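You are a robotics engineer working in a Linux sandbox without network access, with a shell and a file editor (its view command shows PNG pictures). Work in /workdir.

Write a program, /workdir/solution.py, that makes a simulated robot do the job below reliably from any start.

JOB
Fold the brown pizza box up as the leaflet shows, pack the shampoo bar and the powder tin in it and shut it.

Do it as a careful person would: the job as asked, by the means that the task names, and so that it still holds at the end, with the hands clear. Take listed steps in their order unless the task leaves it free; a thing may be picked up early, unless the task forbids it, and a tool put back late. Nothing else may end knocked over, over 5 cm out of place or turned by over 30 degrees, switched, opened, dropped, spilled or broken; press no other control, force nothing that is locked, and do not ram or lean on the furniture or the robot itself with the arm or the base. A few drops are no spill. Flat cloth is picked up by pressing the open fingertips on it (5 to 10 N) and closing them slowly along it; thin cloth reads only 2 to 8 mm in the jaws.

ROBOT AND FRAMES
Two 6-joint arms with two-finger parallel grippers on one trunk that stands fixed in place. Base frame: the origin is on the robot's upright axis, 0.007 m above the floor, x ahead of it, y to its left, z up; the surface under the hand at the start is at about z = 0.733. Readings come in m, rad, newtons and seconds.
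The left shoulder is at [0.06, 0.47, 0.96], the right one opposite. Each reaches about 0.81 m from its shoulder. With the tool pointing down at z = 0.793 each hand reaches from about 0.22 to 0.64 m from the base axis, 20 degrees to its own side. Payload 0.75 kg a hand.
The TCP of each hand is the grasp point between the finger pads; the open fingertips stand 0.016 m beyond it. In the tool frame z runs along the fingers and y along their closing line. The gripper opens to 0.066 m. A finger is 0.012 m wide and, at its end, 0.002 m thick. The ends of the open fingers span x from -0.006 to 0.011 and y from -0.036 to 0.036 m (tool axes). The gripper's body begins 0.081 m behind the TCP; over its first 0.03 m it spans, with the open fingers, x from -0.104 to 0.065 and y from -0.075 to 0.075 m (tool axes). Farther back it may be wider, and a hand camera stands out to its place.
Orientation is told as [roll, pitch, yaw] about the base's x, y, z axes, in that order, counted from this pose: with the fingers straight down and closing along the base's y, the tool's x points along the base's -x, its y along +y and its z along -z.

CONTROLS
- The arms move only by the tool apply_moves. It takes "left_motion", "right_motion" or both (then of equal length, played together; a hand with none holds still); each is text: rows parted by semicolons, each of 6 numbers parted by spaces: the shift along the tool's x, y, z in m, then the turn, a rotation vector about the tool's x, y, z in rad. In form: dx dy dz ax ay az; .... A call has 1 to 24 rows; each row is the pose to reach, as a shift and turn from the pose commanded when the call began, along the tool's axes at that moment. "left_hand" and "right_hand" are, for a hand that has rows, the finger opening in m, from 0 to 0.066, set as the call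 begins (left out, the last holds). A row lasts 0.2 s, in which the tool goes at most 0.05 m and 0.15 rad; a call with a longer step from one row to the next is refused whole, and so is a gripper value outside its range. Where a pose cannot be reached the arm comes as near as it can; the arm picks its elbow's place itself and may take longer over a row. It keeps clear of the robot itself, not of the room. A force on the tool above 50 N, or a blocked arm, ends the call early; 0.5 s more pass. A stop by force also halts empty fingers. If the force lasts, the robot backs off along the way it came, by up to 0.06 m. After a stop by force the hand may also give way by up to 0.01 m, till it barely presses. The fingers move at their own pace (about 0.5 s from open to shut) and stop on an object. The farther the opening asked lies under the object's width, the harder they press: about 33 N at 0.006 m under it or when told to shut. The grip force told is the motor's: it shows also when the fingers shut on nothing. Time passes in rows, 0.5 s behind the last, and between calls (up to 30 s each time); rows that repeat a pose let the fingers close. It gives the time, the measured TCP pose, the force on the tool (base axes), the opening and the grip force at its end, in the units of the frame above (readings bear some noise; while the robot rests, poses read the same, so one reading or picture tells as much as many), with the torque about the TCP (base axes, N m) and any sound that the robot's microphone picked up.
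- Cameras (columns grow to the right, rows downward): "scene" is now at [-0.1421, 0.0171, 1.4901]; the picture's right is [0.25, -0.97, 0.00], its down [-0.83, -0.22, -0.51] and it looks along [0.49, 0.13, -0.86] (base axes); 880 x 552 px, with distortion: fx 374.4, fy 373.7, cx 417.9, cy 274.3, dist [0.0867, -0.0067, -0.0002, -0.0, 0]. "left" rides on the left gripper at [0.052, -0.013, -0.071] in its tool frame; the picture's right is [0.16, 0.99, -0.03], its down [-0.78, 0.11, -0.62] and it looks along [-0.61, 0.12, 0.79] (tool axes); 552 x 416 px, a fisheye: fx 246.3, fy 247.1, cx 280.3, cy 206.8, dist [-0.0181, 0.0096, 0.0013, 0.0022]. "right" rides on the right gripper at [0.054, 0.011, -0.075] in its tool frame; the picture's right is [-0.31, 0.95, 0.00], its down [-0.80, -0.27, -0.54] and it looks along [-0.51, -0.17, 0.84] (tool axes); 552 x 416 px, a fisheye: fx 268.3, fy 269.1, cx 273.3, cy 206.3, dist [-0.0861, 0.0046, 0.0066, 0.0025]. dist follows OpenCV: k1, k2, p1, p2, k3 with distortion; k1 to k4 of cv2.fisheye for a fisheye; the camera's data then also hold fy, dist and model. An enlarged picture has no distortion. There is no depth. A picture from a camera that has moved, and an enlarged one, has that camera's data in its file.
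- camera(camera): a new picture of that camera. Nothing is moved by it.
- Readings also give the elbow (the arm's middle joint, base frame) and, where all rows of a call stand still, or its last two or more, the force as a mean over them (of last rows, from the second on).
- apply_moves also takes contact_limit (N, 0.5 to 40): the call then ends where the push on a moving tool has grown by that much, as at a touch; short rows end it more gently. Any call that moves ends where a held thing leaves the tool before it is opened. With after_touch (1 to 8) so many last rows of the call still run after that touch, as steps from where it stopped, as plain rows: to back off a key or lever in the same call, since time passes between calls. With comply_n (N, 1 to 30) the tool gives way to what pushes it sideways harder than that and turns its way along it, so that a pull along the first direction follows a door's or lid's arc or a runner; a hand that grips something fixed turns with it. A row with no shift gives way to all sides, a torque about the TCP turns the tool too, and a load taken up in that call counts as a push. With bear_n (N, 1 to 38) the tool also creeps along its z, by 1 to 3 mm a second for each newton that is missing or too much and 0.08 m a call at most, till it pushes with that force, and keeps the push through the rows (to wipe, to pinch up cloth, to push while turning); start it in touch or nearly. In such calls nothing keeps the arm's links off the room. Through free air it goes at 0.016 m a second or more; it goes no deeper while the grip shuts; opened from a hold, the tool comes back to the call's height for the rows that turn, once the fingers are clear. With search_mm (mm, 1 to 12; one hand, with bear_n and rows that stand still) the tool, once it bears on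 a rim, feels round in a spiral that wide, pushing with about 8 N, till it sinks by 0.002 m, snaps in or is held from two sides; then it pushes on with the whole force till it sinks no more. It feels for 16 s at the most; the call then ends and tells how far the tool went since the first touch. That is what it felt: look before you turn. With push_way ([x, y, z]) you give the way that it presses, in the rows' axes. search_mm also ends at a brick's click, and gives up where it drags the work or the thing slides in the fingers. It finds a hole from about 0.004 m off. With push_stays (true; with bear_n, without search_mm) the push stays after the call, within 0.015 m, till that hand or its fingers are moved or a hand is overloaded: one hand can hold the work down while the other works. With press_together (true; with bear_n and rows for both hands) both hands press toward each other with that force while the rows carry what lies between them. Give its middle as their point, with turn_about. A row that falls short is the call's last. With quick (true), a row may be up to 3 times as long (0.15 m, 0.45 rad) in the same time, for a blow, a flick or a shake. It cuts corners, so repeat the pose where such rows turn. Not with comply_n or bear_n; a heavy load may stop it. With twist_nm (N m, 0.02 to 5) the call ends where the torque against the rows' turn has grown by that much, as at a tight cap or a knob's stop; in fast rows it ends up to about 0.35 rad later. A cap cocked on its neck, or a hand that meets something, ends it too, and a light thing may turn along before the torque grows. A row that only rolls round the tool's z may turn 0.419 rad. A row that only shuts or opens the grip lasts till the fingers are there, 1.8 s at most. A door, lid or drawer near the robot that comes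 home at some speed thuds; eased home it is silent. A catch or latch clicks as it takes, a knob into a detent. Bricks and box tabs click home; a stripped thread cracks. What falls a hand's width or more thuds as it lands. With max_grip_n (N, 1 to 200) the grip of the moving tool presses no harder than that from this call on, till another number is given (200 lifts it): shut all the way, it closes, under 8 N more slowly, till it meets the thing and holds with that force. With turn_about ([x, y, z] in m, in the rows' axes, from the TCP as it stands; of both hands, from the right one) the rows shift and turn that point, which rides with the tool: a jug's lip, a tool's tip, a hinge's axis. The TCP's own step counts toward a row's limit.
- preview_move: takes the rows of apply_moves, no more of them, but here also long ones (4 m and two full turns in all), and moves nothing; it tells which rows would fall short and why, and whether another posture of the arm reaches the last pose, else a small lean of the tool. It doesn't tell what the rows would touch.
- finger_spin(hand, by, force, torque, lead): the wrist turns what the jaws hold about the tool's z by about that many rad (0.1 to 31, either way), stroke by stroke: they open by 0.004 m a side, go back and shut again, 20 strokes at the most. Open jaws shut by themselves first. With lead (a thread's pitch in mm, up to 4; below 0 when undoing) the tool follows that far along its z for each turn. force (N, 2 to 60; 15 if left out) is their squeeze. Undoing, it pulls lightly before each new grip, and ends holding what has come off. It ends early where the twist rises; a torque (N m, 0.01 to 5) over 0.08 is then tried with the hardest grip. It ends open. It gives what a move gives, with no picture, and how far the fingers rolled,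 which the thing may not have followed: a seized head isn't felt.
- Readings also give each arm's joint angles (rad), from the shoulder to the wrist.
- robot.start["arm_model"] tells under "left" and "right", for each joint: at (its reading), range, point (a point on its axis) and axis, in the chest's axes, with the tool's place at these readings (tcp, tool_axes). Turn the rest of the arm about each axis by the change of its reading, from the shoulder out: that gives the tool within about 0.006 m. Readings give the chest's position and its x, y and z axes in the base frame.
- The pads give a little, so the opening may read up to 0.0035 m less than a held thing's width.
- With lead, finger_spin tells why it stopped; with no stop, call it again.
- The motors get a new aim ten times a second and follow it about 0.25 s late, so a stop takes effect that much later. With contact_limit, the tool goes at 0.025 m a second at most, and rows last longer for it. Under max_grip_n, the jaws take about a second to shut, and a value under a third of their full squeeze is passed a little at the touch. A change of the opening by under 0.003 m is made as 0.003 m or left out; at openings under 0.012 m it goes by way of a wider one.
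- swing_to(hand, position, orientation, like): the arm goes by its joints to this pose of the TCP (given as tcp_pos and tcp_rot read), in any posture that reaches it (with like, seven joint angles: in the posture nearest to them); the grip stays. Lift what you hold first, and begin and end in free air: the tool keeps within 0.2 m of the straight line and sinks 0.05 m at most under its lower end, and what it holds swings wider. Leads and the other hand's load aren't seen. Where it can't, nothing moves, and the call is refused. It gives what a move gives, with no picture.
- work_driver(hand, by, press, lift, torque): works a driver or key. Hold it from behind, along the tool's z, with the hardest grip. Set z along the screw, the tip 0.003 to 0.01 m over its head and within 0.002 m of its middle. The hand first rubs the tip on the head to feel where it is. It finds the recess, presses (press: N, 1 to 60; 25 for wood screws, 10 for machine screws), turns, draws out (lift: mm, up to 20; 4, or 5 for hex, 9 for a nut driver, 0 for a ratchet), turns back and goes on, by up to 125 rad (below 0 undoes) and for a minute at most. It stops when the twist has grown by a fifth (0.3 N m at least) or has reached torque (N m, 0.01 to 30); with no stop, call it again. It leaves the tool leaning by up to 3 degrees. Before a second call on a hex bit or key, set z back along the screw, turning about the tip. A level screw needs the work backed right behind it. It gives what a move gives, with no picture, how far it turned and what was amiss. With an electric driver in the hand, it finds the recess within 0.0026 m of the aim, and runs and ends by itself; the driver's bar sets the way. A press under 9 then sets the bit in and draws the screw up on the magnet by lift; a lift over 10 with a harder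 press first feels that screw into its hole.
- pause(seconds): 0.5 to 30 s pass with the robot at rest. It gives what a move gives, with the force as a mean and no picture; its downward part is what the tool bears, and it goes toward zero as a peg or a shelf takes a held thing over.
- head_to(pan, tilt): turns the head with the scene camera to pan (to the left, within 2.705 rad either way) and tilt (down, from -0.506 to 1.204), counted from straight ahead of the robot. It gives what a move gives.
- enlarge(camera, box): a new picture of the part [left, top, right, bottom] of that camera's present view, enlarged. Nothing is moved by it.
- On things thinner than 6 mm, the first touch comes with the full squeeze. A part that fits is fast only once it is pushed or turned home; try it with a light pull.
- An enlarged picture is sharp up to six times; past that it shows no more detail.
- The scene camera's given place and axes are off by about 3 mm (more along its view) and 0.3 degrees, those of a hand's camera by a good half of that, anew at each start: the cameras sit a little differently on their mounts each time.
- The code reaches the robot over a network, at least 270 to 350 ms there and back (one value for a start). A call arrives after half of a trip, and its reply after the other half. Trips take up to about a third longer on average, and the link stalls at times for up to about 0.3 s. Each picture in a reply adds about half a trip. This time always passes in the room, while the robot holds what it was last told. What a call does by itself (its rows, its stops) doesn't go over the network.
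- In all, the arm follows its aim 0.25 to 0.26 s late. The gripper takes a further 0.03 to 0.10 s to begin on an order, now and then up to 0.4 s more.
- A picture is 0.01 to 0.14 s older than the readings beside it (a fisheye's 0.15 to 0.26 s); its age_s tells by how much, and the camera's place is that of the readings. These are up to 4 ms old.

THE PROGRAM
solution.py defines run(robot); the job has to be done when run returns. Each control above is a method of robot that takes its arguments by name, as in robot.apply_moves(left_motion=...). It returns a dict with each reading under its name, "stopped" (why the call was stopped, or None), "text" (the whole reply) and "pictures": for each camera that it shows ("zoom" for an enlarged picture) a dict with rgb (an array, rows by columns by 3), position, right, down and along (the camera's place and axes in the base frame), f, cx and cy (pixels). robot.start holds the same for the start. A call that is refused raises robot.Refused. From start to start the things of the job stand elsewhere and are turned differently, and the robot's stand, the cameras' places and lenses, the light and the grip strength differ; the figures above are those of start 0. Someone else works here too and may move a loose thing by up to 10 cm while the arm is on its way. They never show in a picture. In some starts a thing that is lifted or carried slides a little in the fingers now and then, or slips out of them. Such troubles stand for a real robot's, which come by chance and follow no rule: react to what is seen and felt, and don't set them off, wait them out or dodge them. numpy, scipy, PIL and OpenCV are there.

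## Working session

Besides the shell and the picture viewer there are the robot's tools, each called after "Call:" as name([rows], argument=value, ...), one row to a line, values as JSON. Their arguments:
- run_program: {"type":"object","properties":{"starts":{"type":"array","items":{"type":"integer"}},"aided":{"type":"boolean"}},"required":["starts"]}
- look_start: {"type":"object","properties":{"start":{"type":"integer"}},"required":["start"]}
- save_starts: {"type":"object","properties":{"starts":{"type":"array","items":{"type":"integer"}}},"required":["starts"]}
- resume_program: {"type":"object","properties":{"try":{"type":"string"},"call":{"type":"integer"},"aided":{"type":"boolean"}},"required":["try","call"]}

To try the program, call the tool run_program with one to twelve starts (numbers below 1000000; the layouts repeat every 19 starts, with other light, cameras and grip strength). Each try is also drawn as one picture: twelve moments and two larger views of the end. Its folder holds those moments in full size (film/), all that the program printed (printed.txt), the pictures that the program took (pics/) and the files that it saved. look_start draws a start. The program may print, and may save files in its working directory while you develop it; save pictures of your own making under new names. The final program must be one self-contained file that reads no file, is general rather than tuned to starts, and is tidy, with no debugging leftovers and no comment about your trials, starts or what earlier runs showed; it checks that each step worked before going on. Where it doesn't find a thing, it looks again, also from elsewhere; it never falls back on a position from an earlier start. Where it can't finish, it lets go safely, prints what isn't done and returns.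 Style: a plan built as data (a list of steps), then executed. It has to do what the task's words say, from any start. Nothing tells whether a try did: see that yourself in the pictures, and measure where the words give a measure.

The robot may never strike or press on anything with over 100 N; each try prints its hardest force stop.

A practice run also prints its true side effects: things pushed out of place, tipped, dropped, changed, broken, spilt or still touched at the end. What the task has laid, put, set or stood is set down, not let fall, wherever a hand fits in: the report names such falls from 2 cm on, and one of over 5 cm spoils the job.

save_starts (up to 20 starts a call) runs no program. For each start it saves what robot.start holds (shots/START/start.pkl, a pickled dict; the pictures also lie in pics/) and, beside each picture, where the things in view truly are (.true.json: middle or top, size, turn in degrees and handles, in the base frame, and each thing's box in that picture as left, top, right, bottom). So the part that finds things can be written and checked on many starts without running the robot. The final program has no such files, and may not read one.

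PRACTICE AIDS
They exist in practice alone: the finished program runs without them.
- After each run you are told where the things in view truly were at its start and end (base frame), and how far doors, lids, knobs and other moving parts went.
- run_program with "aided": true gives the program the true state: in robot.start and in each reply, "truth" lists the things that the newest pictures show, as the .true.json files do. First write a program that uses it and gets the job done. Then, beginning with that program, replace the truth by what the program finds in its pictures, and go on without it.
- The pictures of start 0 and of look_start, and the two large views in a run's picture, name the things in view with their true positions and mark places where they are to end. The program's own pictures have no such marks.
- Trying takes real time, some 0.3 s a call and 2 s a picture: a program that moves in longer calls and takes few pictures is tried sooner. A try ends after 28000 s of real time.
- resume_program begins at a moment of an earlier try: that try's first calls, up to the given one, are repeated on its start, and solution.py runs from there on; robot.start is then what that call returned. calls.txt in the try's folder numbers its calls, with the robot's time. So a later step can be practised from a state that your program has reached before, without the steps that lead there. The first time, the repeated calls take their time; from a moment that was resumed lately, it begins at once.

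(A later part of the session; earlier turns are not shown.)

View /workdir/v/a.jpg

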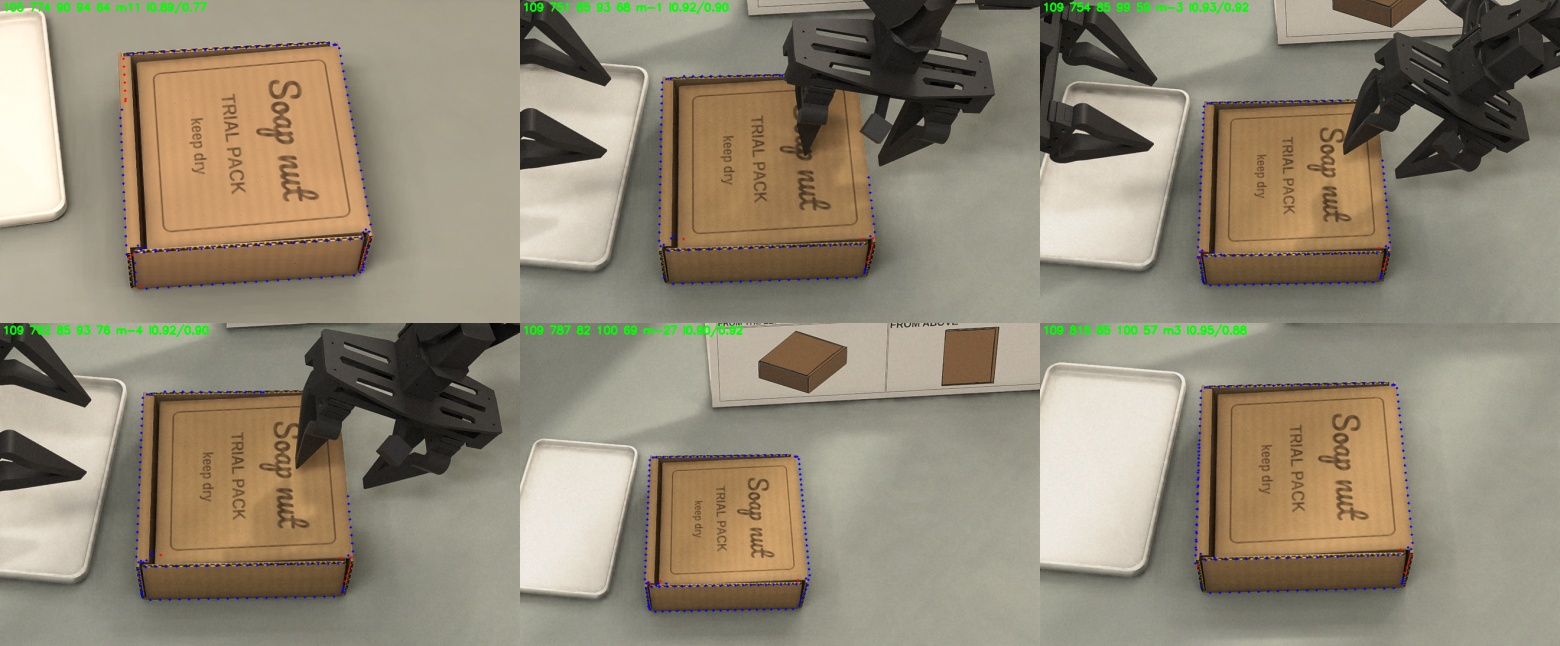

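```bash
cd /workdir && wc -l src/*.py && cat src/50_job.py && cat src/90_plan.py
```

```text
  123 src/10_geometry.py
  284 src/20_robot.py
  121 src/30_box.py
  218 src/40_vision.py
   90 src/45_goods_vision.py
  201 src/50_job.py
  677 src/60_fold.py
  147 src/70_pack.py
  127 src/90_plan.py
 1988 total
# ---------------------------------------------------------------------- looking and calibrating

BENCH = np.array([420, -50, 742.])
HEAD_POSES = ((0, 0.95), (-0.4, 0.85), (0.4, 0.85))
GOOD_LIKENESS, FINE_LIKENESS = 0.6, 0.87
OVER_WALLS = 80
KEPT_BEND = 0.62
ARM_PLAY = np.repeat([0.5, 0.12], 3)

Sighting = namedtuple('Sighting', 'arm joints hand scale')


class Job:
    """The robot and what is known of the work."""

    def __init__(self, robot):
        self.link = Link(robot)
        self.arms = self.left, self.right = self.link.left, self.link.right
        self.head_poses = itertools.cycle(HEAD_POSES)
        self.scene_fix, self.calibrated = np.eye(4), False
        self.box = self.overview = self.stand = self.goal = None
        self.clutter, self.bends, self.goods, self.picks = np.empty((0, 3)), {}, {}, []

    def level(self, height):
        return self.box.place[2, 3] + height

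    def lifted(self, place, height=OVER_WALLS):
        return shifted(place, max(0, self.level(height) - place[2, 3]) * Z)

    def expect(self, angles):
        self.box = self.box.folded(angles)

    def overbend(self, crease, usual):
        """How far to bend a crease so that it rests upright, going by how it sprang back before."""
        if crease in self.bends and self.box.angles[crease] > 70:
            usual = self.bends[crease] + (90 - self.box.angles[crease]) / KEPT_BEND
        self.bends[crease] = min(usual, 174)
        return self.bends[crease]

    def view(self, picture, fix):
        axes = np.stack([picture[key] for key in ('right', 'down', 'along')], axis=1)
        place = pose(np.array(picture['position']) * 1000, Rotation.from_matrix(axes).as_matrix())
        screens = [PLATE, *self.left.screens(), *self.right.screens()]
        return View(picture['rgb'], fix @ place, picture, screens)

    def picture(self, camera):
        return self.link.call('camera', camera=camera)['pictures'][camera]

    def hand_view(self, arm):
        hand = shifted(arm.tip, arm.drop * Z) @ arm.mount
        return self.view(self.picture(arm.name), hand @ inverse(arm.reading))

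    def survey(self):
        self.overview = self.view(self.picture('scene'), self.scene_fix)
        return self.overview

    def turn_head(self):
        pan, tilt = next(self.head_poses)
        self.link.call('head_to', pan=pan, tilt=tilt)
        self.survey()

    def close_up(self, points, margin=14):
        """An enlarged picture of the scene that takes in the given points."""
        pixels, size = self.overview.project(points), self.overview.size
        low, high = pixels.min(axis=0) - margin, pixels.max(axis=0) + margin
        half = np.clip(max((high - low) / size), 1 / 6, 1) * size / 2
        middle = np.clip((low + high) / 2, half, size - half)
        frame = [int(edge) for edge in (*(middle - half), *(middle + half))]
        reply = self.link.call('enlarge', camera='scene', box=frame)
        return self.view(reply['pictures']['zoom'], self.scene_fix)

    def close_up_around(self, middle, reach):
        return self.close_up(middle + np.r_[reach, 0] * [(-1, -1, 0), (-1, 1, 0), (1, 0, 0)], 4)

    def box_view(self):
        return self.close_up(self.box.outline())

    def seek(self, turns):
        """Finds the box roughly, wherever on the bench it is."""
        middle = np.r_[BENCH[:2], self.box.place[2, 3]]
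        plan = self.survey().from_above(middle, (400, 800), 4)
        box = searched(self.box, plan, turns)
        self.box = fitted(searched(box, plan, (-2, 0, 2)), self.overview, reaches=(5, 3, 2))

    def look(self, ranges=None):
        """Measures where the box stands, and the given creases within their ranges of angles."""
        ranges, freedoms = ranges or {}, SLIDING if self.calibrated else LEVEL
        wall, lid = self.box.angles['back wall'], self.box.angles['lid']
        if wall > 0:
            ranges = {'back wall': (wall - 20, min(wall + 15, 90)), 'lid': (lid - 4, lid + 4),
                      **ranges}
        for _ in range(3):
            view = self.box_view()
            box = fitted(self.box, view, freedoms)
            for _ in range(2):
                box = measured(box, view, freedoms, ranges)
                if likeness(box, view) > FINE_LIKENESS:
                    break
            if likeness(box, view) > GOOD_LIKENESS:
                self.box = box
                return box
            self.seek(range(-48, 49, 4))
        raise Trouble('the box is not to be made out')


def find_blank(job):
    job.turn_head()
    for arm in job.arms:
        arm.settle()
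        arm.park()
    job.box = Box(pose(BENCH))
    job.seek(range(-180, 180, 4))
    job.look()


def certainty(blank, view, hand):
    """A matrix that scales an error of the hand's pose by how surely its camera would show it."""
    edges = visible_edges(blank, view)
    points = carry(inverse(hand), blank.edge_points(edges.chosen, edges.flat))
    slopes = edges.weights * np.array([
        np.sum((view.project(carry(hand @ nudge(step), points)) - edges.pixels) * edges.normals, 1)
        for step in np.eye(6)])
    doubt = np.linalg.inv(slopes @ slopes.T + 1e-4 * np.eye(6)) + np.diag(ARM_PLAY ** 2)
    return np.linalg.cholesky(np.linalg.inv(doubt)).T


def viewpoints(job, arm, count=8):
    """Poses from which the hand's camera sees the blank well, in very different postures."""
    camera = job.view(job.link.robot.start['pictures'][arm.name], inverse(arm.first_reading))
    choices = []
    for x, y, height, forward, outward, spin in np.random.default_rng(0).uniform(
            (320, -330, 70, -25, -5, -160), (410, 150, 190, 10, 45, 160), (1000, 6)):
        place = pose((x, y, job.box.place[2, 3] + height),
                     upright(forward, -arm.sense * outward, spin))
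        joints = arm.joints_for(place)
        if arm.leeway(place) > 0.25 and joints[4] * np.cos(joints[3]) > 0.3 and len(choices) < 300:
            view = camera.moved(place @ camera.place, [PLATE, (place, hand_blocks(WIDE_OPEN))])
            choices.append((np.linalg.det(certainty(job.box, view, place)), joints))
    if len(choices) < 4 * count:
        raise Trouble(f'the {arm.name} hand has no good view of the blank')
    choices.sort(key=lambda choice: -choice[0])
    postures = np.array([joints for _, joints in choices[:len(choices) // 4]])
    chosen = [postures[0]]
    while len(chosen) < count:
        apart = np.linalg.norm((postures[:, None] - chosen) * (2, 2, 2, 2, 2, 1), axis=2)
        chosen.append(postures[apart.min(axis=1).argmax()])
    return [arm.pose_at(joints) for joints in sorted(chosen, key=lambda joints: joints[5])]


def solve_offsets(job, sightings, blank):
    """Fits the arms' joint offsets, their cameras' mounts and the blank's pose to the sightings.

    Returns the blank's pose and by how many standard errors each sighting disagrees.
    """
    spread = np.r_[np.tile(np.repeat([0.02, 0.05, 1.5, 0.2], 3), 2), 15, 15, 10, 1]

    def adopt(numbers):
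        numbers = numbers * spread
        for arm, own in zip(job.arms, numbers[:24].reshape(2, 12)):
            arm.offsets, arm.mount = own[:6], nudge(own[6:])
        return blank @ pose(numbers[24:27], turn(numbers[27] * Z))

    def misses(numbers):
        place = adopt(numbers)
        return np.concatenate([
            scale @ difference(place @ hand, arm.pose_at(joints + arm.offsets) @ arm.mount)
            for arm, joints, hand, scale in sightings] + [numbers])

    result = least_squares(misses, np.zeros(28), loss='soft_l1', f_scale=2, max_nfev=20)
    return adopt(result.x), np.sqrt(np.mean(result.fun[:-28].reshape(-1, 6) ** 2, axis=1))


def calibrate(job):
    """Uses the flat blank as a target to bring both arms and the scene camera into agreement."""
    before = blank = job.look()
    sightings, misses = [], [np.inf]
    for arm in (job.right, job.left):
        for place in viewpoints(job, arm):
            arm.travel(place, grip=WIDE_OPEN)
            arm.settle()
            view, hand = job.hand_view(arm), arm.tip @ arm.mount
            guesses = blank, searched(blank, view, (-4, 0, 4), FLOATING)
            seen = max((fitted(guess, view, FLOATING, (), (24, 16, 10, 6, 3, 2))
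                        for guess in guesses), key=lambda box: support(box, view))
            if support(seen, view) > 20 and likeness(seen, view) > GOOD_LIKENESS:
                sightings.append(Sighting(arm, arm.joints_for(arm.reading),
                                          inverse(seen.place) @ hand, certainty(seen, view, hand)))
                found, misses = solve_offsets(job, sightings, before.place)
                blank = blank.moved(found)
        arm.park()
    view = job.box_view()
    drift = np.abs(difference(before.place, fitted(before, view).place)).max()
    fewest = min(sum(sighting.arm is arm for sighting in sightings) for arm in job.arms)
    job.calibrated = drift < 1 and fewest >= 5 and np.median(misses) < 3
    if job.calibrated:
        apparent = fitted(before, view, FLOATING, (), (8, 4, 3, 2))
        job.scene_fix = blank.place @ inverse(apparent.place) @ job.scene_fix
        job.box = blank
        job.survey()


# ------------------------------------------------------------------------------------- the plan
# A step is tried until its check passes. If it never does, work goes back to the step named in
# `setback`, and from there on whatever no longer passes its check is done again.

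Step = namedtuple('Step', 'name action arguments check prepare tries setback',
                  defaults=[None, 4, None])
MOST_SETBACKS = 4


def blank_found(job):
    return job.box is not None


def calibrated(job):
    return job.calibrated


def folded_to(crease, least, span=(0, 115), others=()):
    """A check that a crease, looked for within a span of angles, rests at no less than one."""
    return lambda job: job.look({**dict(others), crease: span}).angles[crease] >= least


def side_upright(side):
    return folded_to(f'{side} side', 72, (45, 110), {f'{side} {end} ear': (-45, 4) for end in ENDS})


def ear_in(side, end):
    return folded_to(f'{side} {end} ear', 62, (-45, 115), {f'{side} side': (66, 96)})


def standing_at(stand):
    return lambda job: slide_box(job, stand)


PLAN = [
    Step('find the flat box', find_blank, (), blank_found),
    Step('calibrate on it', calibrate, (), calibrated),
    Step('raise the far side', raise_side, ('far',), folded_to('far side', 52), tow_blank),
    Step('crease the far side', crease_side, ('far',), side_upright('far'),
         standing_at(SIDE_STAND)),
    Step('raise the near side', raise_side, ('near',), folded_to('near side', 52),
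         standing_at(SIDE_STAND)),
    Step('crease the near side', crease_side, ('near',), side_upright('near'),
         standing_at(SIDE_STAND)),
    *(Step(f'fold the {side} {end} ear in', fold_ear, (side, end, tilt),
           ear_in(side, end), standing_at(EAR_STAND))
      for side, end, tilt in (('far', 'front', 6), ('far', 'back', 0),
                              ('near', 'front', -18), ('near', 'back', 0))),
    Step('raise the front wall', raise_front, (), folded_to('front wall', 28, (0, 100)),
         standing_at(EAR_STAND)),
    Step('roll and lock the front wall', lock_front, (), front_locked, roll_front),
    Step('raise the back wall', raise_back_wall, (), folded_to('back wall', 22, (0, 70))),
    Step('fold the near wing', fold_lid_panel, ('near wing', (-104, -228), -5, (90, 90), 108),
         folded_to('near wing', 40), standing_at(WING_STAND)),
    Step('fold the far wing', fold_lid_panel, ('far wing', (104, -228), 5, (65, 65), 108),
         folded_to('far wing', 35), standing_at(PACKING_STAND)),
    *(Step(f'crease the {side} wing', crease_wing, (side,), folded_to(f'{side} wing', 85),
           standing_at(PACKING_STAND), tries=6) for side in SIDES),
    Step('raise the back wall anew', raise_back_wall, (), folded_to('back wall', 22, (0, 70)),
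         clear_view),
    Step('fold the flap', fold_lid_panel, ('flap', (0, -286), 0, (None, 20), 119),
         folded_to('flap', 45), standing_at(PACKING_STAND)),
    Step('see that the front wall holds', clear_view, (), front_locked,
         standing_at(PACKING_STAND), tries=1, setback='roll and lock the front wall'),
    *(Step(f'pack the {name}', pack, (name,), packed(name), tries=6) for name in GOODS),
    Step('crease the lid', crease_lid, (), folded_to('lid', 23, (0, 70)),
         standing_at(PACKING_STAND)),
    Step('shut the lid', press_lid, (), stays_shut, tuck_flap, tries=3),
]


def let_go(job):
    """Opens both hands and draws them back from whatever they touch, as far as they will go."""
    def ease_off(arm):
        spread = (WIDE_OPEN - arm.opening) / 2 * abs(arm.aim[2, 1])
        arm.move(shifted(arm.aim, (3 + spread) * Z), push=NO_PUSH, rows=3)

    def open_wide(arm):
        arm.move(grip=WIDE_OPEN, rows=3)

    def draw_back(arm):
        arm.travel(shifted(arm.aim @ pose(-50 * Z), 25 * Z))

    def rise(arm):
        arm.travel(job.lifted(arm.aim, 200))

    for arm in (job.right, job.left):
        low = job.box is not None and arm.aim[2, 3] < job.level(250)
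        for stage in [ease_off, open_wide, draw_back, rise] * int(low) + [Arm.unwind, Arm.settle]:
            with contextlib.suppress(Trouble):
                stage(arm)


def perform(job, step, begun):
    """Does a step until its check passes. One that was begun before may be done already."""
    for _ in range(step.tries):
        before = job.box
        try:
            if begun and step.check(job):
                return True
            if step.prepare:
                step.prepare(job)
            step.action(job, *step.arguments)
            if step.check(job):
                return True
            print(f'Trying to {step.name}: the check did not pass.')
        except (Trouble, ValueError, cv2.error) as trouble:
            print(f'Trying to {step.name}: {trouble}.')
            let_go(job)
            job.box, begun = before and job.box.folded(before.angles), True
    return False


def run(robot):
    job, names = Job(robot), [step.name for step in PLAN]
    index = furthest = setbacks = 0
    while index < len(PLAN):
        step, furthest = PLAN[index], max(index, furthest)
        if perform(job, step, begun=index < furthest):
            index += 1
        elif step.setback and setbacks < MOST_SETBACKS:
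            index, setbacks = names.index(step.setback), setbacks + 1
        else:
            let_go(job)
            print('Not done:', '; '.join(names[index:]) + '.')
            return
    print('The box is folded, packed and shut.')
```

```bash
cd /workdir && cat src/60_fold.py
```

```text
# ------------------------------------------------------------------------------ room to work in
# A stand is where on the bench the box is best worked on. It tells where along the box's y the
# work lies, the best x, y and heading for that point, how much of a departure from each matters
# alike, and how much free bench the work needs toward the far side, the front and the back.

Stand = namedtuple('Stand', 'focus best tolerance reach')
FLAT_STAND = Stand(0, (390, -160, 0), (30, 70, 20), (140, 185, 70))
SIDE_STAND = Stand(-92, (398, -277, 3), (10, 45, 9), (126, 195, 85))
EAR_STAND = Stand(0, (362, -185, 3), (12, 30, 6), (122, 197, 50))
ROLLING_STAND = Stand(0, (372, -175, 3), (10, 25, 7), (135, 110, 50))
WING_STAND = Stand(0, (378, -45, 4), (7, 45, 3), (124, 104, 85))
PACKING_STAND = Stand(0, (368, -45, 3), (10, 38, 6), (153, 104, 155))
NOTCH, NOTCH_MOUTH, BLANK_MIDDLE = np.array([(97, -134, 0), (116, -144, 0), (0, -60, 0)])


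def clutter(job):
    """Points on the outlines of all else that is on the bench, and of the bench itself.

    Those that the box has come to hide are kept from the last look.
    """
    middle, reach = np.array([440, -180, job.level(0)]), np.array([201, 480])
    view = job.close_up_around(middle, reach)
    return np.vstack([outlines(job.box, view, middle, reach, 0, 3),
                      job.clutter[veiled(job.box, view, job.clutter, middle[2])]])


def misfit(job, stand, place):
    """How far a pose is from a stand, and how deep it takes box and hands into the clutter."""
    far, front, back = stand.reach
    room = half_planes(np.array([(-95, front), (far - 35, front), (far, front - 60),
                                 (far, -340), (80, -340), (-95, -back)]))
    depths = (room[2] - carry(inverse(place), job.clutter)[:, :2] @ room[:2]).min(axis=1)
    spot = np.r_[carry(place, stand.focus * Y)[:2], heading(place[:, 0])]
    return (depths.max(initial=0) / 5) ** 2 + np.sum(((spot - stand.best) / stand.tolerance) ** 2)


def stand_place(job, stand):
    """The pose nearest to a stand at which the box and the hands keep clear of the clutter."""
    steps = np.mgrid[-1.5:2.1:0.5, -5:1.1:0.25, -2.5:2.6:0.5].reshape(3, -1).T
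    return min((pose((x, y, job.level(0)), turn(angle * Z)) @ pose(-stand.focus * Y)
                for x, y, angle in stand.best + stand.tolerance * steps),
               key=lambda place: misfit(job, stand, place))


def pin(job, arm, point, axes, force, opening=WIDE_OPEN):
    """Holds the box down by setting both fingertips on one of its points."""
    place = job.box.at(point, axes)
    if arm.push.any() and np.linalg.norm(difference(arm.aim, place)[:3]) < 6:
        arm.move(rows=3)
        return
    unpin(job, arm)
    arm.hop(shifted(place, 25 * Z), job.level(OVER_WALLS), opening)
    place = job.look().at(point, axes)
    arm.move(shifted(place, 25 * Z), shifted(place, 8 * Z), place, stride=8)
    arm.move(push=-force * Z, rows=4)
    if point[2] == CARD:
        arm.gauge()
        arm.move()


def unpin(job, arm):
    if arm.push.any():
        arm.move(push=NO_PUSH, rows=3)
        arm.move(shifted(arm.aim, 6 * Z), job.lifted(arm.aim), stride=15, rows=2)


def clear_view(job):
    for arm in job.arms:
        unpin(job, arm)
        if arm.aim[2, 3] < job.level(230):
            arm.travel(job.lifted(arm.aim, 230))
        arm.park()


def choose_goal(job, stand):
    clear_view(job)
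    job.look()
    job.clutter = clutter(job)
    job.stand, job.goal = stand, stand_place(job, stand)


def strain(job, place):
    """Above zero if a blank's far side is too far off or too crowded to be pried up."""
    from_hand = np.abs(carry(inverse(place), job.clutter)[:, :2] - (105, -35))
    crowding = np.sort(np.r_[np.full(10, -np.inf), ((50, 95) - from_hand).min(axis=1)])[-10]
    return max(job.right.stretch(place @ pose((100, 0, 60), upright(0, 0, 90))) - 565, crowding)


def towed(place, shift, steps=6):
    """Where a blank ends that is drawn along by its notch: it swings round as it trails."""
    for _ in range(steps):
        notch, middle = carry(place, [NOTCH, BLANK_MIDDLE])
        swing = np.cross(notch - middle, shift / steps) / (np.sum((notch - middle) ** 2) + 135 ** 2)
        place = shifted(swung(notch, np.degrees(swing)) @ place, shift / steps)
    return place


def tow_blank(job):
    """Hooks the fingers between the far wing and ear and draws the far side within reach."""
    arm = job.right

    def cost(shift):
        place = towed(job.box.place, shift)
        overreach = arm.stretch(pose(carry(place, NOTCH), leaning(azimuth, 8))) - 570
        return misfit(job, FLAT_STAND, place) + max(0, strain(job, place) / 4 + 5, overreach) ** 2

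    for slack in (0, 4, 8, 12):
        choose_goal(job, FLAT_STAND)
        if strain(job, job.box.place) < slack:
            return
        azimuth = heading(arm.shoulder - carry(job.box.place, NOTCH))
        axes = arm.roomiest([leaning(azimuth, lean) for lean in (8, 16, 24, 32)],
                            carry(job.box.place, [NOTCH_MOUTH]))
        arm.hop(pose(carry(job.box.place, NOTCH_MOUTH + 25 * Z), axes), job.level(OVER_WALLS), 0)
        mouth, notch = (pose(point, axes) for point in carry(job.look().place, [NOTCH_MOUTH, NOTCH]))
        shift = min((job.box.way(turn(angle * Z) @ X) * length
                     for angle in range(150, 271, 10) for length in range(20, 161, 14)), key=cost)
        arm.move(shifted(mouth, 25 * Z), shifted(mouth, 6 * Z), mouth, stride=8)
        arm.move(notch, push=2 * unit(notch[:3, 3] - mouth[:3, 3]) - 2.5 * Z, rows=5)
        arm.move(push=2.5 * (unit(shift) - Z), rows=2)
        arm.move(pose(notch[:3, 3] + shift, leaning(azimuth, 8)), stride=8)
        job.box = job.box.moved(towed(job.box.place, shift))
        unpin(job, arm)


def take_wall(job, grasp, flare=(0, 0, 0)):
    """The right hand grips a wall from above, whose top may lean out by twice the flare."""
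    arm, wide = job.right, shifted(grasp, flare)
    arm.hop(job.lifted(job.box.place @ wide, 68), job.box.outline()[:, 2].max() + 30, 50)
    place = job.look().place
    arm.move(job.lifted(place @ wide, 68), place @ wide, stride=15)
    arm.grip_card(place @ grasp, rows=5)


def leave_wall(job):
    job.right.move(grip=44, push=NO_PUSH, rows=3)
    job.right.move(job.lifted(job.right.aim))


def at_goal(job, slack=1):
    miss = difference(job.goal, job.look().place)
    return np.linalg.norm(miss[:2]) < 9 * slack and abs(miss[5]) < 3.5 * slack


def take_side(job, side, tilt=0, spin=90):
    """The right hand grips a raised side; returns its pose in the box's axes."""
    grasp = pose((SIDES[side] * HALF_WIDTH, -35 - tilt, 13), upright(0, tilt, spin))
    take_wall(job, grasp, 7 * SIDES[side] * X)
    return grasp


def bring_to_goal(job, grasp):
    job.right.move(job.goal @ grasp, stride=10, swivel=2)
    job.box = job.box.moved(job.goal)


def slide_box(job, stand):
    """Slides the box to a stand by a raised side, unless it stands well enough already."""
    if job.stand == stand and at_goal(job, slack=1.7):
        return
    choose_goal(job, stand)
    for slack in (1, 1, 1.4, 2, 3):
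        if at_goal(job, slack) or misfit(job, stand, job.box.place) < 1.3:
            return
        distant = job.box.place[0, 3] > 425 and job.box.angles['near side'] > 60
        bring_to_goal(job, take_side(job, 'near' if distant else 'far'))
        leave_wall(job)
    raise Trouble('the box does not stay where it is put')


# ------------------------------------------------------------------------------ sides and ears
# A pry suits a side that rests below some angle. It tells where along the crease the jaws bite,
# how far beyond it the inner fingertip is set down and comes to rest, and the forces at work.

Pry = namedtuple('Pry', 'below along landing out touch force bite narrowest')
PRIES = (Pry(14, -92, -4, 3, 8, 22, 20, 34), Pry(30, 0, -7, -6, 12, 12, 10, 30),
         Pry(180, 0, -7, -6, 10, 10, 16, 0))


def astride(box, panel, out, height, lean, opening):
    """The pose of jaws across the crease of a side, from the place of their inner fingertip.

    That tip is `out` beyond the crease and the hand leans outward by `lean`. Where it would come
    into line with the forearm, it also leans along the crease.
    """
    point, axis = CREASES[panel]
    outward, tilt = np.cross(Z, axis), turn(-lean * axis)
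    bearing = heading(HALF_WIDTH * X - carry(inverse(box.place), SHOULDERS['right']))
    skew = np.clip(0.66 * (27 - bearing), 0, 22) * panel.startswith('far')
    inner = outward * (point @ outward + out) + (height + 5.5 * sin(skew)) * Z
    return box.at(inner + tilt @ outward * opening / 2, tilt @ upright(0, skew, 90))


def as_felt(box, arm):
    """The box, shifted by as much as the hand that pins it has come to rest beside its aim."""
    return box.moved(shifted(box.place, arm.miss * (1, 1, 0)))


def pry(job, panel, lean):
    """Bends a lying side a little further up; tells whether the jaws have shut on its faces.

    One fingertip pins the card at the crease while the other bites the free edge and rocks
    upward. A flat side needs a hard bite, so the first tip then sits in the slit beside an ear.
    """
    arm, angle = job.right, job.box.angles[panel]
    _, along, landing, out, touch, force, bite, narrowest = next(
        stage for stage in PRIES if angle < stage.below)
    box, span = job.box.moved(job.box.at(along * Y)), WALL * cos(min(angle, 70)) - out - 1
    wide = span + 8 + out - landing
    arm.move(*(astride(box, panel, landing, height + WALL * sin(angle), lean, wide)
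               for height in (24, 12)), grip=wide, stride=15, rows=2)
    arm.move(astride(box, panel, landing, 12, lean, wide), stride=15)
    arm.move(astride(box, panel, landing, CARD, lean, wide), stride=3)
    arm.move(push=-touch * Z, rows=3)
    arm.gauge()
    if narrowest:
        arm.move(astride(box, panel, out, CARD, lean, span), grip=narrowest, squeeze=4 + bite / 5,
                 rows=7)
        box, span = as_felt(box, arm), arm.opening
        arm.move(astride(box, panel, out, CARD, lean, span), push=-force * Z, rows=2)
    arm.move(astride(box, panel, out, CARD, lean, span if narrowest else span / 2),
             grip=narrowest, squeeze=bite, rows=3 if narrowest else 6)
    if arm.opening > 12:
        span, leans = arm.opening, np.linspace(lean, -42, 24)
        arm.move(*(astride(box, panel, out, CARD, lean, span) for lean in leans),
                 push=-min(force, 14) * Z)
        lean = leans[-1] + 9
        arm.move(astride(box, panel, out, CARD, lean, arm.opening), push=-8 * Z, rows=3)
    if 0.6 < arm.opening < 12:
        return True
    span = arm.opening + 4
    arm.move(astride(box, panel, out, CARD, lean, span), grip=span, push=NO_PUSH, rows=2)
    arm.move(shifted(arm.aim, 8 * Z), rows=2)
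    arm.move(astride(box, panel, -6, 55, 0, wide), grip=wide, rows=6)
    return False


def raise_side(job, side):
    """Pries a side off the table until it can be gripped, and bends it past upright."""
    arm, panel = job.right, f'{side} side'
    arm.hop(astride(job.look(), panel, -6, 60, 0, 60), job.level(OVER_WALLS), WIDE_OPEN)
    for lean in (2, 3, 3.7, 2.5, 1.5, 3.3, 1, 4.3, 2, 2.5, 3):
        flat = job.look({panel: (0, 110)}).angles[panel] < 8
        if pry(job, panel, lean if flat else 0):
            break
    else:
        raise Trouble('it does not come off the table')
    arm.move(astride(job.box, panel, -4, 4, 0, CARD), push=-5 * Z, rows=3)
    job.expect({panel: 90})
    box = job.look({panel: (0, 120)})
    arm.grip_card(astride(box, panel, -1.5, 4, 0, CARD), rows=4)
    arm.move(astride(box, panel, -3, 4, -41, CARD), swivel=3)
    arm.move(astride(box, panel, -1.5, 5, 5, CARD), push=NO_PUSH, swivel=4.5)
    arm.move(astride(box, panel, -15, 8, 0, 44), grip=44, rows=3)
    arm.move(job.lifted(arm.aim))
    job.expect({panel: 68})


def bend_over(arm, box, panel, angles, most_lean, most_force):
    """With its jaws astride a half-raised panel, the hand bends it through the given angles.

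    One fingertip pins the card to the table beside the crease while the other does the bending.
    """
    width, inside, force = np.ptp(PANELS[panel].outline[:, 0]), 38, 16

    def bend(angle):
        lean = np.interp(angle, (76, 88, 109), (3, 16, most_lean))
        out, up, _ = turn((angle - lean) * Z) @ (width, -1.5, 0) + turn(-lean * Z) @ (inside, -1.5, 0)
        opening = max(out - 0.087 * up,
                      (inside * sin(angle) + 1.5 * cos(angle) + 1.5) / sin(angle - lean))
        arm.move(astride(box, panel, -inside, CARD, -lean, opening), grip=opening - 2.5,
                 push=-force * Z, rows=3)

    arm.move(*(astride(box, panel, -inside, height, -3, WIDE_OPEN) for height in (9, CARD)), rows=3)
    arm.move(push=-force * Z, rows=3)
    box = as_felt(box, arm)
    for angle in angles:
        force = np.clip(force + 28 - np.linalg.norm(arm.told('contact_force')), 6, most_force)
        bend(angle)
    force = min(force, 12)
    for angle in np.linspace(angles[-1] - 9, 78, 5):
        bend(angle)
    arm.move(astride(box, panel, -inside, 8, 0, 60), grip=60, push=NO_PUSH, rows=2)


def crease_side(job, side):
    """Bends a side so far over the base that it springs back to upright."""
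    arm, panel = job.right, f'{side} side'
    arm.hop(astride(job.box, panel, -33, 70, 0, WIDE_OPEN), job.level(OVER_WALLS), WIDE_OPEN)
    box = job.look()
    arm.move(*(astride(box, panel, -33, height, 0, WIDE_OPEN) for height in (70, 14)), stride=15)
    bend_over(arm, box, panel, np.linspace(78, 138 + 3 * SIDES[side], 7), 47, 20)
    arm.move(astride(box, panel, -28, OVER_WALLS, 0, 60))
    job.expect({panel: 80})


def hold_blank(job, across):
    """The left hand holds the blank down by its front edge, to one side of the middle."""
    point = np.array([28 if across > 0 else -40, 166, CARD])
    azimuths = heading(job.box.way(Y)) + np.array([0, -8, 8, -16, 16])
    axes = job.left.roomiest([leaning(azimuth, 38) for azimuth in azimuths],
                             carry(job.box.place, [point - 30 * Z, point + 25 * Z]))
    pin(job, job.left, point, job.box.place[:3, :3].T @ axes, 16, 56)


def fold_ear(job, side, end, tilt):
    """Grips an ear from above and turns it so far in that it springs back to a right angle.

    The hand is tilted along the ear by as much as keeps it clear of the other hand.
    """
    arm, panel, across, along = job.right, f'{side} {end} ear', SIDES[side], ENDS[end]

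    def grasp(angle, height=28):
        outward = np.array([-across * sin(angle), along * cos(angle), 0])
        return job.box.at((across * HALF_WIDTH, along * EAR_CREASE, height) + 42 * outward,
                          turn(heading(-across * outward) * Z) @ upright(tilt, 0, 0))

    start = job.box.angles[panel]
    arm.travel(with_axes(job.box.at((0, -30, OVER_WALLS)), arm.aim))
    hold_blank(job, -across)
    arm.travel(with_axes(arm.aim, grasp(start)))
    arm.hop(grasp(start, 64), job.level(64), 44)
< truncated lines 323-331 >
...85})


# ------------------------------------------------------------------------ front and back walls

TABS = 2
CLEAR_OF_FRONT = (-22, -90)


def on_inner_wall(wall, roll, reach):
    """A point on the outside of the inner wall, near its near end and `reach` from its crease."""
    frame = Box(np.eye(4)).folded({'front wall': wall, 'roll': roll}).frames()['inner wall']
    return carry(frame, (-50, ROLL_CREASE + reach, -CARD / 2))


def raise_front(job):
    """The right hand tips the blank by its near side; the left gets under the front wall.

    As the wall comes up, the box is slid toward the left hand into the room that this frees.
    """
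    left, right, opening = job.left, job.right, 34
    goal = stand_place(job, ROLLING_STAND)
    axes = left.roomiest([leaning(azimuth, 42, 90) for azimuth in (90, 82, 75, 100, 110)],
                         np.linspace(carry(job.box.place, (-50, 180, 10)),
                                     carry(goal, (-50, 50, 80)), 8))

    def scoop(point, place=None):
        place = job.box.place if place is None else place
        return pose(carry(place, point) - axes[:, 1] * opening / 2, axes)

    unpin(job, left)
    take_side(job, 'near', *CLEAR_OF_FRONT)
    left.hop(scoop((-50, 200, 40)), job.level(OVER_WALLS), opening)
    start = job.look().place
    held = right.aim
    right.move(shifted(held, 14 * Z), rows=3)
    left.move(scoop((-50, 194, 40)), scoop((-50, 192, 8)))
    left.move(scoop((-50, 188, 1.5)), rows=3)
    left.move(scoop((-50, 164, 1.5)), stride=5)
    job.link.play(Stroke(left, [scoop(on_inner_wall(15, 8, 32))]), Stroke(right, [held], -4 * Z),
                  stride=6)
    left.move(*(scoop(on_inner_wall(*stage)) for stage in ((28, 10, 30), (45, 10, 26))), stride=8)
    places = [start @ nudge(difference(start, goal) * share) for share in (0.4, 0.75, 1, 1)]
    job.link.play(Stroke(left, [scoop(on_inner_wall(wall, 10, 26), place)
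                                for wall, place in zip((58, 70, 82, 90), places)]),
                  Stroke(right, [place @ inverse(start) @ held for place in places]),
                  stride=7, swivel=1.7)
    job.box = job.box.moved(goal).folded({'front wall': 45})
    left.move(scoop((-50, 105, 95)), scoop((-50, 135, 120)), stride=12)
    leave_wall(job)


def turn_over(job):
    """The left hand turns the inner wall over the ears and holds it down there.

    The right hand holds each side upright in turn, so that its ear slips in under the fold.
    """
    left, wall, roll = job.left, job.box.angles['front wall'], job.box.angles['roll']

    def finger(wall, roll, reach=33, short=0):
        overhang = (46 - reach) * max(0, cos(wall + 2 * roll))
        return job.box.at(on_inner_wall(wall, roll, reach) + (-5, overhang + short, 0),
                          leaning(np.interp(wall, (55, 90), (92, 130)), 35))

    def press(depth):
        left.move(finger(90, 45, 28), push=-3 * Z, stride=5)
        left.move(shifted(left.aim, -depth * Z), push=-4 * Z, rows=4)

    start, end = (wall, roll, 33 - roll / 2), (90, max(roll, 12), 33 - roll / 2)
    left.hop(job.lifted(finger(*start, 25), 115), job.level(130), 0)
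    left.move(finger(*start, 25), stride=15)
    left.move(*(finger(*stage, 3) for stage in np.linspace(start, end, 10)), stride=10)
    left.move(finger(90, max(roll, 28), 34), push=job.box.way((0, -2, -1)), stride=5)
    press(4)
    job.bends['roll'] = 45
    job.expect({'front wall': 90, 'roll': 40, 'far front ear': 104, 'near front ear': 90,
                'near side': 84, 'far side': 82})
    leave_wall(job)
    take_side(job, 'far', *CLEAR_OF_FRONT)
    job.right.move(push=-4 * Z, rows=2)
    left.move(finger(90, 38, 28), push=NO_PUSH, rows=4)
    press(10)


def catch_fold(job):
    """The left hand takes the turned-over wall astride and holds it upright."""
    left, wall, roll = job.left, job.box.angles['front wall'], job.box.angles['roll']

    def saddle(wall, offset):
        return job.box.at(on_inner_wall(wall, roll, 0) + offset, leaning(102, 42, 90))

    left.hop(saddle(wall, (-5, 30, 45)), job.level(130), 44)
    left.move(*(saddle(angle, (-5, -5, -2)) for angle in np.linspace(wall, 88, 6)), stride=10)
    left.move(saddle(92, (-5, -9, -12)), grip=34, push=-8 * Z, rows=5)


def roll_front(job):
    """Gets the left hand to hold the front wall upright with its inner wall over the ears."""
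    job.stand, job.goal = ROLLING_STAND, stand_place(job, ROLLING_STAND)
    bring_to_goal(job, take_side(job, 'near', *CLEAR_OF_FRONT))
    job.right.move(push=-4 * Z, rows=2)
    job.expect({'near side': 90, 'roll': KEPT_BEND * job.bends.get('roll', 3)})
    rolled = job.look({'front wall': (15, 92)}).angles['roll'] > 42
    (catch_fold if rolled else turn_over)(job)
    job.expect({'front wall': 88, 'roll': 54, 'far front ear': 90, 'near front ear': 90,
                'near side': 90, 'far side': 89})
    leave_wall(job)


def lock_front(job):
    """The right hand squeezes the rolled wall together; the left presses its tabs home.

    The jaws shut on a slant, which lifts the tabs over the floor instead of wedging them on it.
    """
    left, right = job.left, job.right

    def clamp(y, height, lean=0):
        return job.box.at((45, y, height), upright(14, lean, 0))

    def on_top(y, height):
        return job.box.at((-52, y, height), leaning(138, 40))

    right.hop(clamp(10, OVER_WALLS, -10), job.level(OVER_WALLS), 54)
    job.look()
    right.move(clamp(71, 80, 12))
    right.move(clamp(71, 42, 12), stride=7)
    right.move(clamp(62, 33, 8), grip=33, rows=4)
    right.move(clamp(63, 26), rows=3)
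    left.move(shifted(left.aim, 30 * Z), on_top(58, 72), push=NO_PUSH, stride=10)
    left.move(on_top(58, 47), stride=6)
    for slant, first, meanwhile, last in ((6, 18, 10, 26), (8, 25, 20, 31), (10, 30, 4, 34)):
        left.move(push=-first * Z, rows=3)
        right.move(clamp(66, 11, -slant), grip=27, push=-2 * Z, rows=4)
        right.move(clamp(69, 11, -slant), grip=20, rows=3)
        left.move(push=-meanwhile * Z, rows=2)
        right.move(clamp(73, 13, 2), grip=0, push=NO_PUSH, rows=8)
        job.bends['roll'] = 90
        if 5 < right.opening < 12:
            right.move(clamp(73, 12), grip=0, squeeze=8, push=-7 * Z, rows=3)
            left.move(push=-last * Z, rows=8)
        if job.link.clicks >= TABS:
            break
    leave_wall(job)
    left.move(push=-28 * Z, rows=12)
    unpin(job, left)
    clear_view(job)


def front_locked(job):
    """A check that both tabs have clicked and that the front wall stays upright by itself."""
    shut, sprung = ({'front wall': angle, 'roll': angle} for angle in (90, KEPT_BEND * 90))
    if job.link.clicks < TABS:
        return False
    job.expect(shut)
    seen, view = job.look({'front wall': (15, 92), 'roll': (50, 90)}), job.box_view()
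    holds = seen.angles['front wall'] > 73 or support(seen.folded(shut), view) > support(seen, view)
    job.expect(shut if holds else sprung)
    job.link.clicks *= holds
    return holds


def raise_back_wall(job):
    """Holding the front wall, tips the box up onto its back wall and down again."""
    arm, grasp = job.right, pose((0, 73, 18), upright(0, 0, 0))
    take_wall(job, grasp)
    bring_to_goal(job, grasp)
    tipped = [job.box.place @ swung((0, -HALF_LENGTH, CARD / 2), angle * X) @ grasp
              for angle in np.linspace(0, 93, 24)]
    arm.move(*tipped, push=-4 * Z)
    arm.move(*tipped[::-1], push=NO_PUSH)
    job.expect({'back wall': 33, 'lid': 3})
    leave_wall(job)
    clear_view(job)


# -------------------------------------------------------------------------------------- the lid

def brace(job):
    """The left hand holds the box down by the top of its front wall."""
    if not job.left.push.any():
        pin(job, job.left, (0, 66, 51), upright(0, 50, -90), 18)


def behind_lid(job, target, opening):
    """Brings the right hand round the raised lid to a pose behind it."""
    arm, box = job.right, job.box
    if carry(inverse(box.place), arm.aim[:3, 3])[1] > -140 or arm.aim[2, 3] > job.level(250):
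        arm.travel(job.lifted(arm.aim, 250), box.at((-40, -320, 250), upright(0, -40, 0)))
    edge = carry(inverse(box.place) @ box.frames()['lid'], (0, FLAP_CREASE - 45, 0))[1] - 35
    ends = [shifted(place, box.way(Y) * min(0, edge - carry(inverse(box.place), place[:3, 3])[1]))
            for place in (arm.aim, target)]
    arm.travel(*ends, target, grip=opening)
    arm.settle()


def fold_lid_panel(job, panel, point, slant, lifts, top):
    """Grips a wing or the flap by its faces and bends it over, with the lid at the given lifts."""
    arm, back = job.right, np.array([sin(slant), -cos(slant), 0])

    def grasp(lift, angle, short=0):
        frame = job.box.folded({'back wall': lift, panel: angle}).frames()[panel]
        return frame @ pose(np.r_[point, 0] + short * back, pointing(-back, Z))

    def sweep(start, end, count):
        arm.move(*(grasp(*stage) for stage in np.linspace(start, end, count)), swivel=7.5)

    brace(job)
    rest, start = job.box.angles['back wall'], job.box.angles[panel]
    low = max(rest, 38)
    behind_lid(job, with_axes(grasp(rest, start, 55), grasp(low, start)), 50)
    rest = job.look().angles['back wall']
    arm.move(*(with_axes(grasp(rest, start, short), grasp(low, start)) for short in (55, 0)),
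             stride=15)
    arm.grip_card(grasp(low, start), squeeze=15, rows=7)
    sweep((low, start), (lifts[0] or low, start), 10)
    sweep((lifts[0] or low, start), (lifts[1], top), 22)
    sweep((lifts[1], top), (rest + 3, top / 2), 14)
    arm.move(grip=34, rows=3)
    arm.move(grasp(rest + 3, top / 2, 60 if panel == 'flap' else 110))
    job.expect({panel: top / 2})


def crease_wing(job, side):
    """Presses the lid to the table and bends a wing so far that it springs back to upright."""
    arm, panel, radius = job.right, f'{side} wing', 130

    def under_hand(lift):
        return job.box.moved(job.box.at(-(HALF_LENGTH + radius * cos(lift)) * Y))

    def over_lid(lift, height=12):
        return astride(under_hand(lift), panel, -31, radius * sin(lift) + height, 0, WIDE_OPEN)

    brace(job)
    arm.hop(over_lid(job.box.angles['back wall'], 70), job.box.outline()[:, 2].max() + 45, WIDE_OPEN)
    lifts = np.linspace(job.look().angles['back wall'], 0, 5)
    top = job.overbend(panel, 167 + 2 * SIDES[side])
    arm.move(over_lid(lifts[0], 70), *map(over_lid, lifts), stride=15)
    bend_over(arm, under_hand(0), panel, np.linspace(58, top, 11), 30, 24 + 4 * SIDES[side])
    arm.move(over_lid(0, OVER_WALLS))
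    job.expect({panel: 90, 'back wall': 2, 'lid': 0})


def lid_frames(box, swing, flap=0):
    """The panels' frames with the lid swung by an angle from lying flat: 180 is shut."""
    wall = min(swing, 90)
    return box.folded({'back wall': wall, 'lid': swing - wall, 'flap': flap}).frames()


def crease_lid(job):
    """Pushes the lid over from behind, after which it stands about upright."""
    arm, spin = job.right, 90 + 1.4 * min(0, heading(job.box.way(X)))

    def push(swing, short=0):
        off = CARD / 2 + np.interp(swing, (60, 100, 180), (5, 3, 1)) + short
        point = carry(lid_frames(job.box, swing)['lid'], (0, LID_CREASE - 95, -off))
        return pose(point, job.box.way(upright(0, -np.interp(swing, (50, 180), (80, 10)), spin)))

    brace(job)
    start = job.box.angles['back wall'] + job.box.angles['lid']
    behind_lid(job, push(start, 14), 60)
    job.look()
    arm.move(*map(push, np.linspace(start - 2, 152, 24)))
    arm.move(*map(push, np.linspace(152, 70, 17)))
    job.expect({'back wall': 48, 'lid': 28})


def at_front(job, y, height):
    return job.box.at((0, y, height), upright(0, 55, -90))


def lid_swing(box):
    return box.angles['back wall'] + box.angles['lid']


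def flap_inside(box):
    swing = lid_swing(box)
    return swing > 167 and box.angles['flap'] > np.interp(swing, (170, 177), (64, 45))


def tuck_flap(job):
    """The right hand brings back wall and lid over while the left tucks the flap in."""
    left, right = job.left, job.right

    def straddle(swing, short=0):
        behind = job.box.at((0, -80, 35))[:3, 3]
        line = carry(lid_frames(job.box, swing)['lid'],
                     np.linspace((0, LID_CREASE - 20, -2.5), (0, LID_CREASE - 70, -2.5), 200))
        on_lid = line[np.abs(np.linalg.norm(line - behind, axis=1) - 60).argmin()]
        axes = pointing(np.cross(on_lid - behind, job.box.way(X)), on_lid - behind)
        return pose((behind + on_lid) / 2 - short * job.box.way(Y), axes)

    def on_flap(swing, flap):
        point = carry(lid_frames(job.box, swing, flap)['flap'], (0, FLAP_CREASE - 20, -3.5))
        return with_axes(pose(point), at_front(job, 0, 0))

    if flap_inside(job.box):
        return
    brace(job)
    right.travel(straddle(125, 80), grip=60)
    right.settle()
    job.look()
    right.move(straddle(125, 50), *map(straddle, np.linspace(125, 155, 8)), stride=8)
    left.move(push=NO_PUSH, rows=3)
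    left.move(at_front(job, 80, 58))
    for bend in (118, 126, 134):
        left.move(at_front(job, 120, 65), at_front(job, 120, 125))
        job.expect({'back wall': 88, 'lid': 60})
        box = job.look({'lid': (30, 95), 'flap': (-20, 92)})
        if flap_inside(box):
            return
        if lid_swing(box) < 138:
            raise Trouble('the lid is caught on a wall')
        lag, bends = np.clip(155 - lid_swing(box), 0, 14), np.linspace(24, bend, 12)
        ajar, swings = 159 - lag / 2, np.linspace(155, 167 + lag, 10)
        left.move(shifted(on_flap(ajar, bends[0]), 10 * Z))
        left.move(*(on_flap(ajar, flap) for flap in bends), push=job.box.way((0, -2.5, -1)))
        job.link.play(Stroke(left, [on_flap(swing, bend) for swing in np.linspace(ajar, 169, 10)]),
                      Stroke(right, list(map(straddle, swings)), job.box.way((0, 3, -2))))
        left.move(at_front(job, 90, 68), push=NO_PUSH, stride=6)
        right.move(push=-2 * Z)
        left.move(at_front(job, 125, 85))
        job.expect({'back wall': 87, 'lid': 82, 'flap': 92})
        if flap_inside(job.look({'flap': (0, 92)})):
            return
        right.move(*map(straddle, swings[::-1]), push=NO_PUSH)
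    raise Trouble('the flap does not go in')


def press_lid(job):
    """Presses the lid home and gives its creases time to take the new shape."""
    left, right = job.left, job.right
    left.hop(at_front(job, 50, 92), job.level(100), WIDE_OPEN)
    left.move(at_front(job, 52, 54), stride=6)
    left.move(push=-8 * Z, rows=4)
    if right.push.any():
        right.move(right.aim @ pose(-60 * Z), push=NO_PUSH)
    job.link.call('pause', seconds=10)
    clear_view(job)
    job.expect({crease: 90 for crease in job.box.angles if crease})


def stays_shut(job):
    job.link.call('pause', seconds=10)
    box = job.look({'lid': (20, 100), 'back wall': (40, 90), 'flap': (-25, 90)})
    return lid_swing(box) > 176 and flap_inside(box)
```

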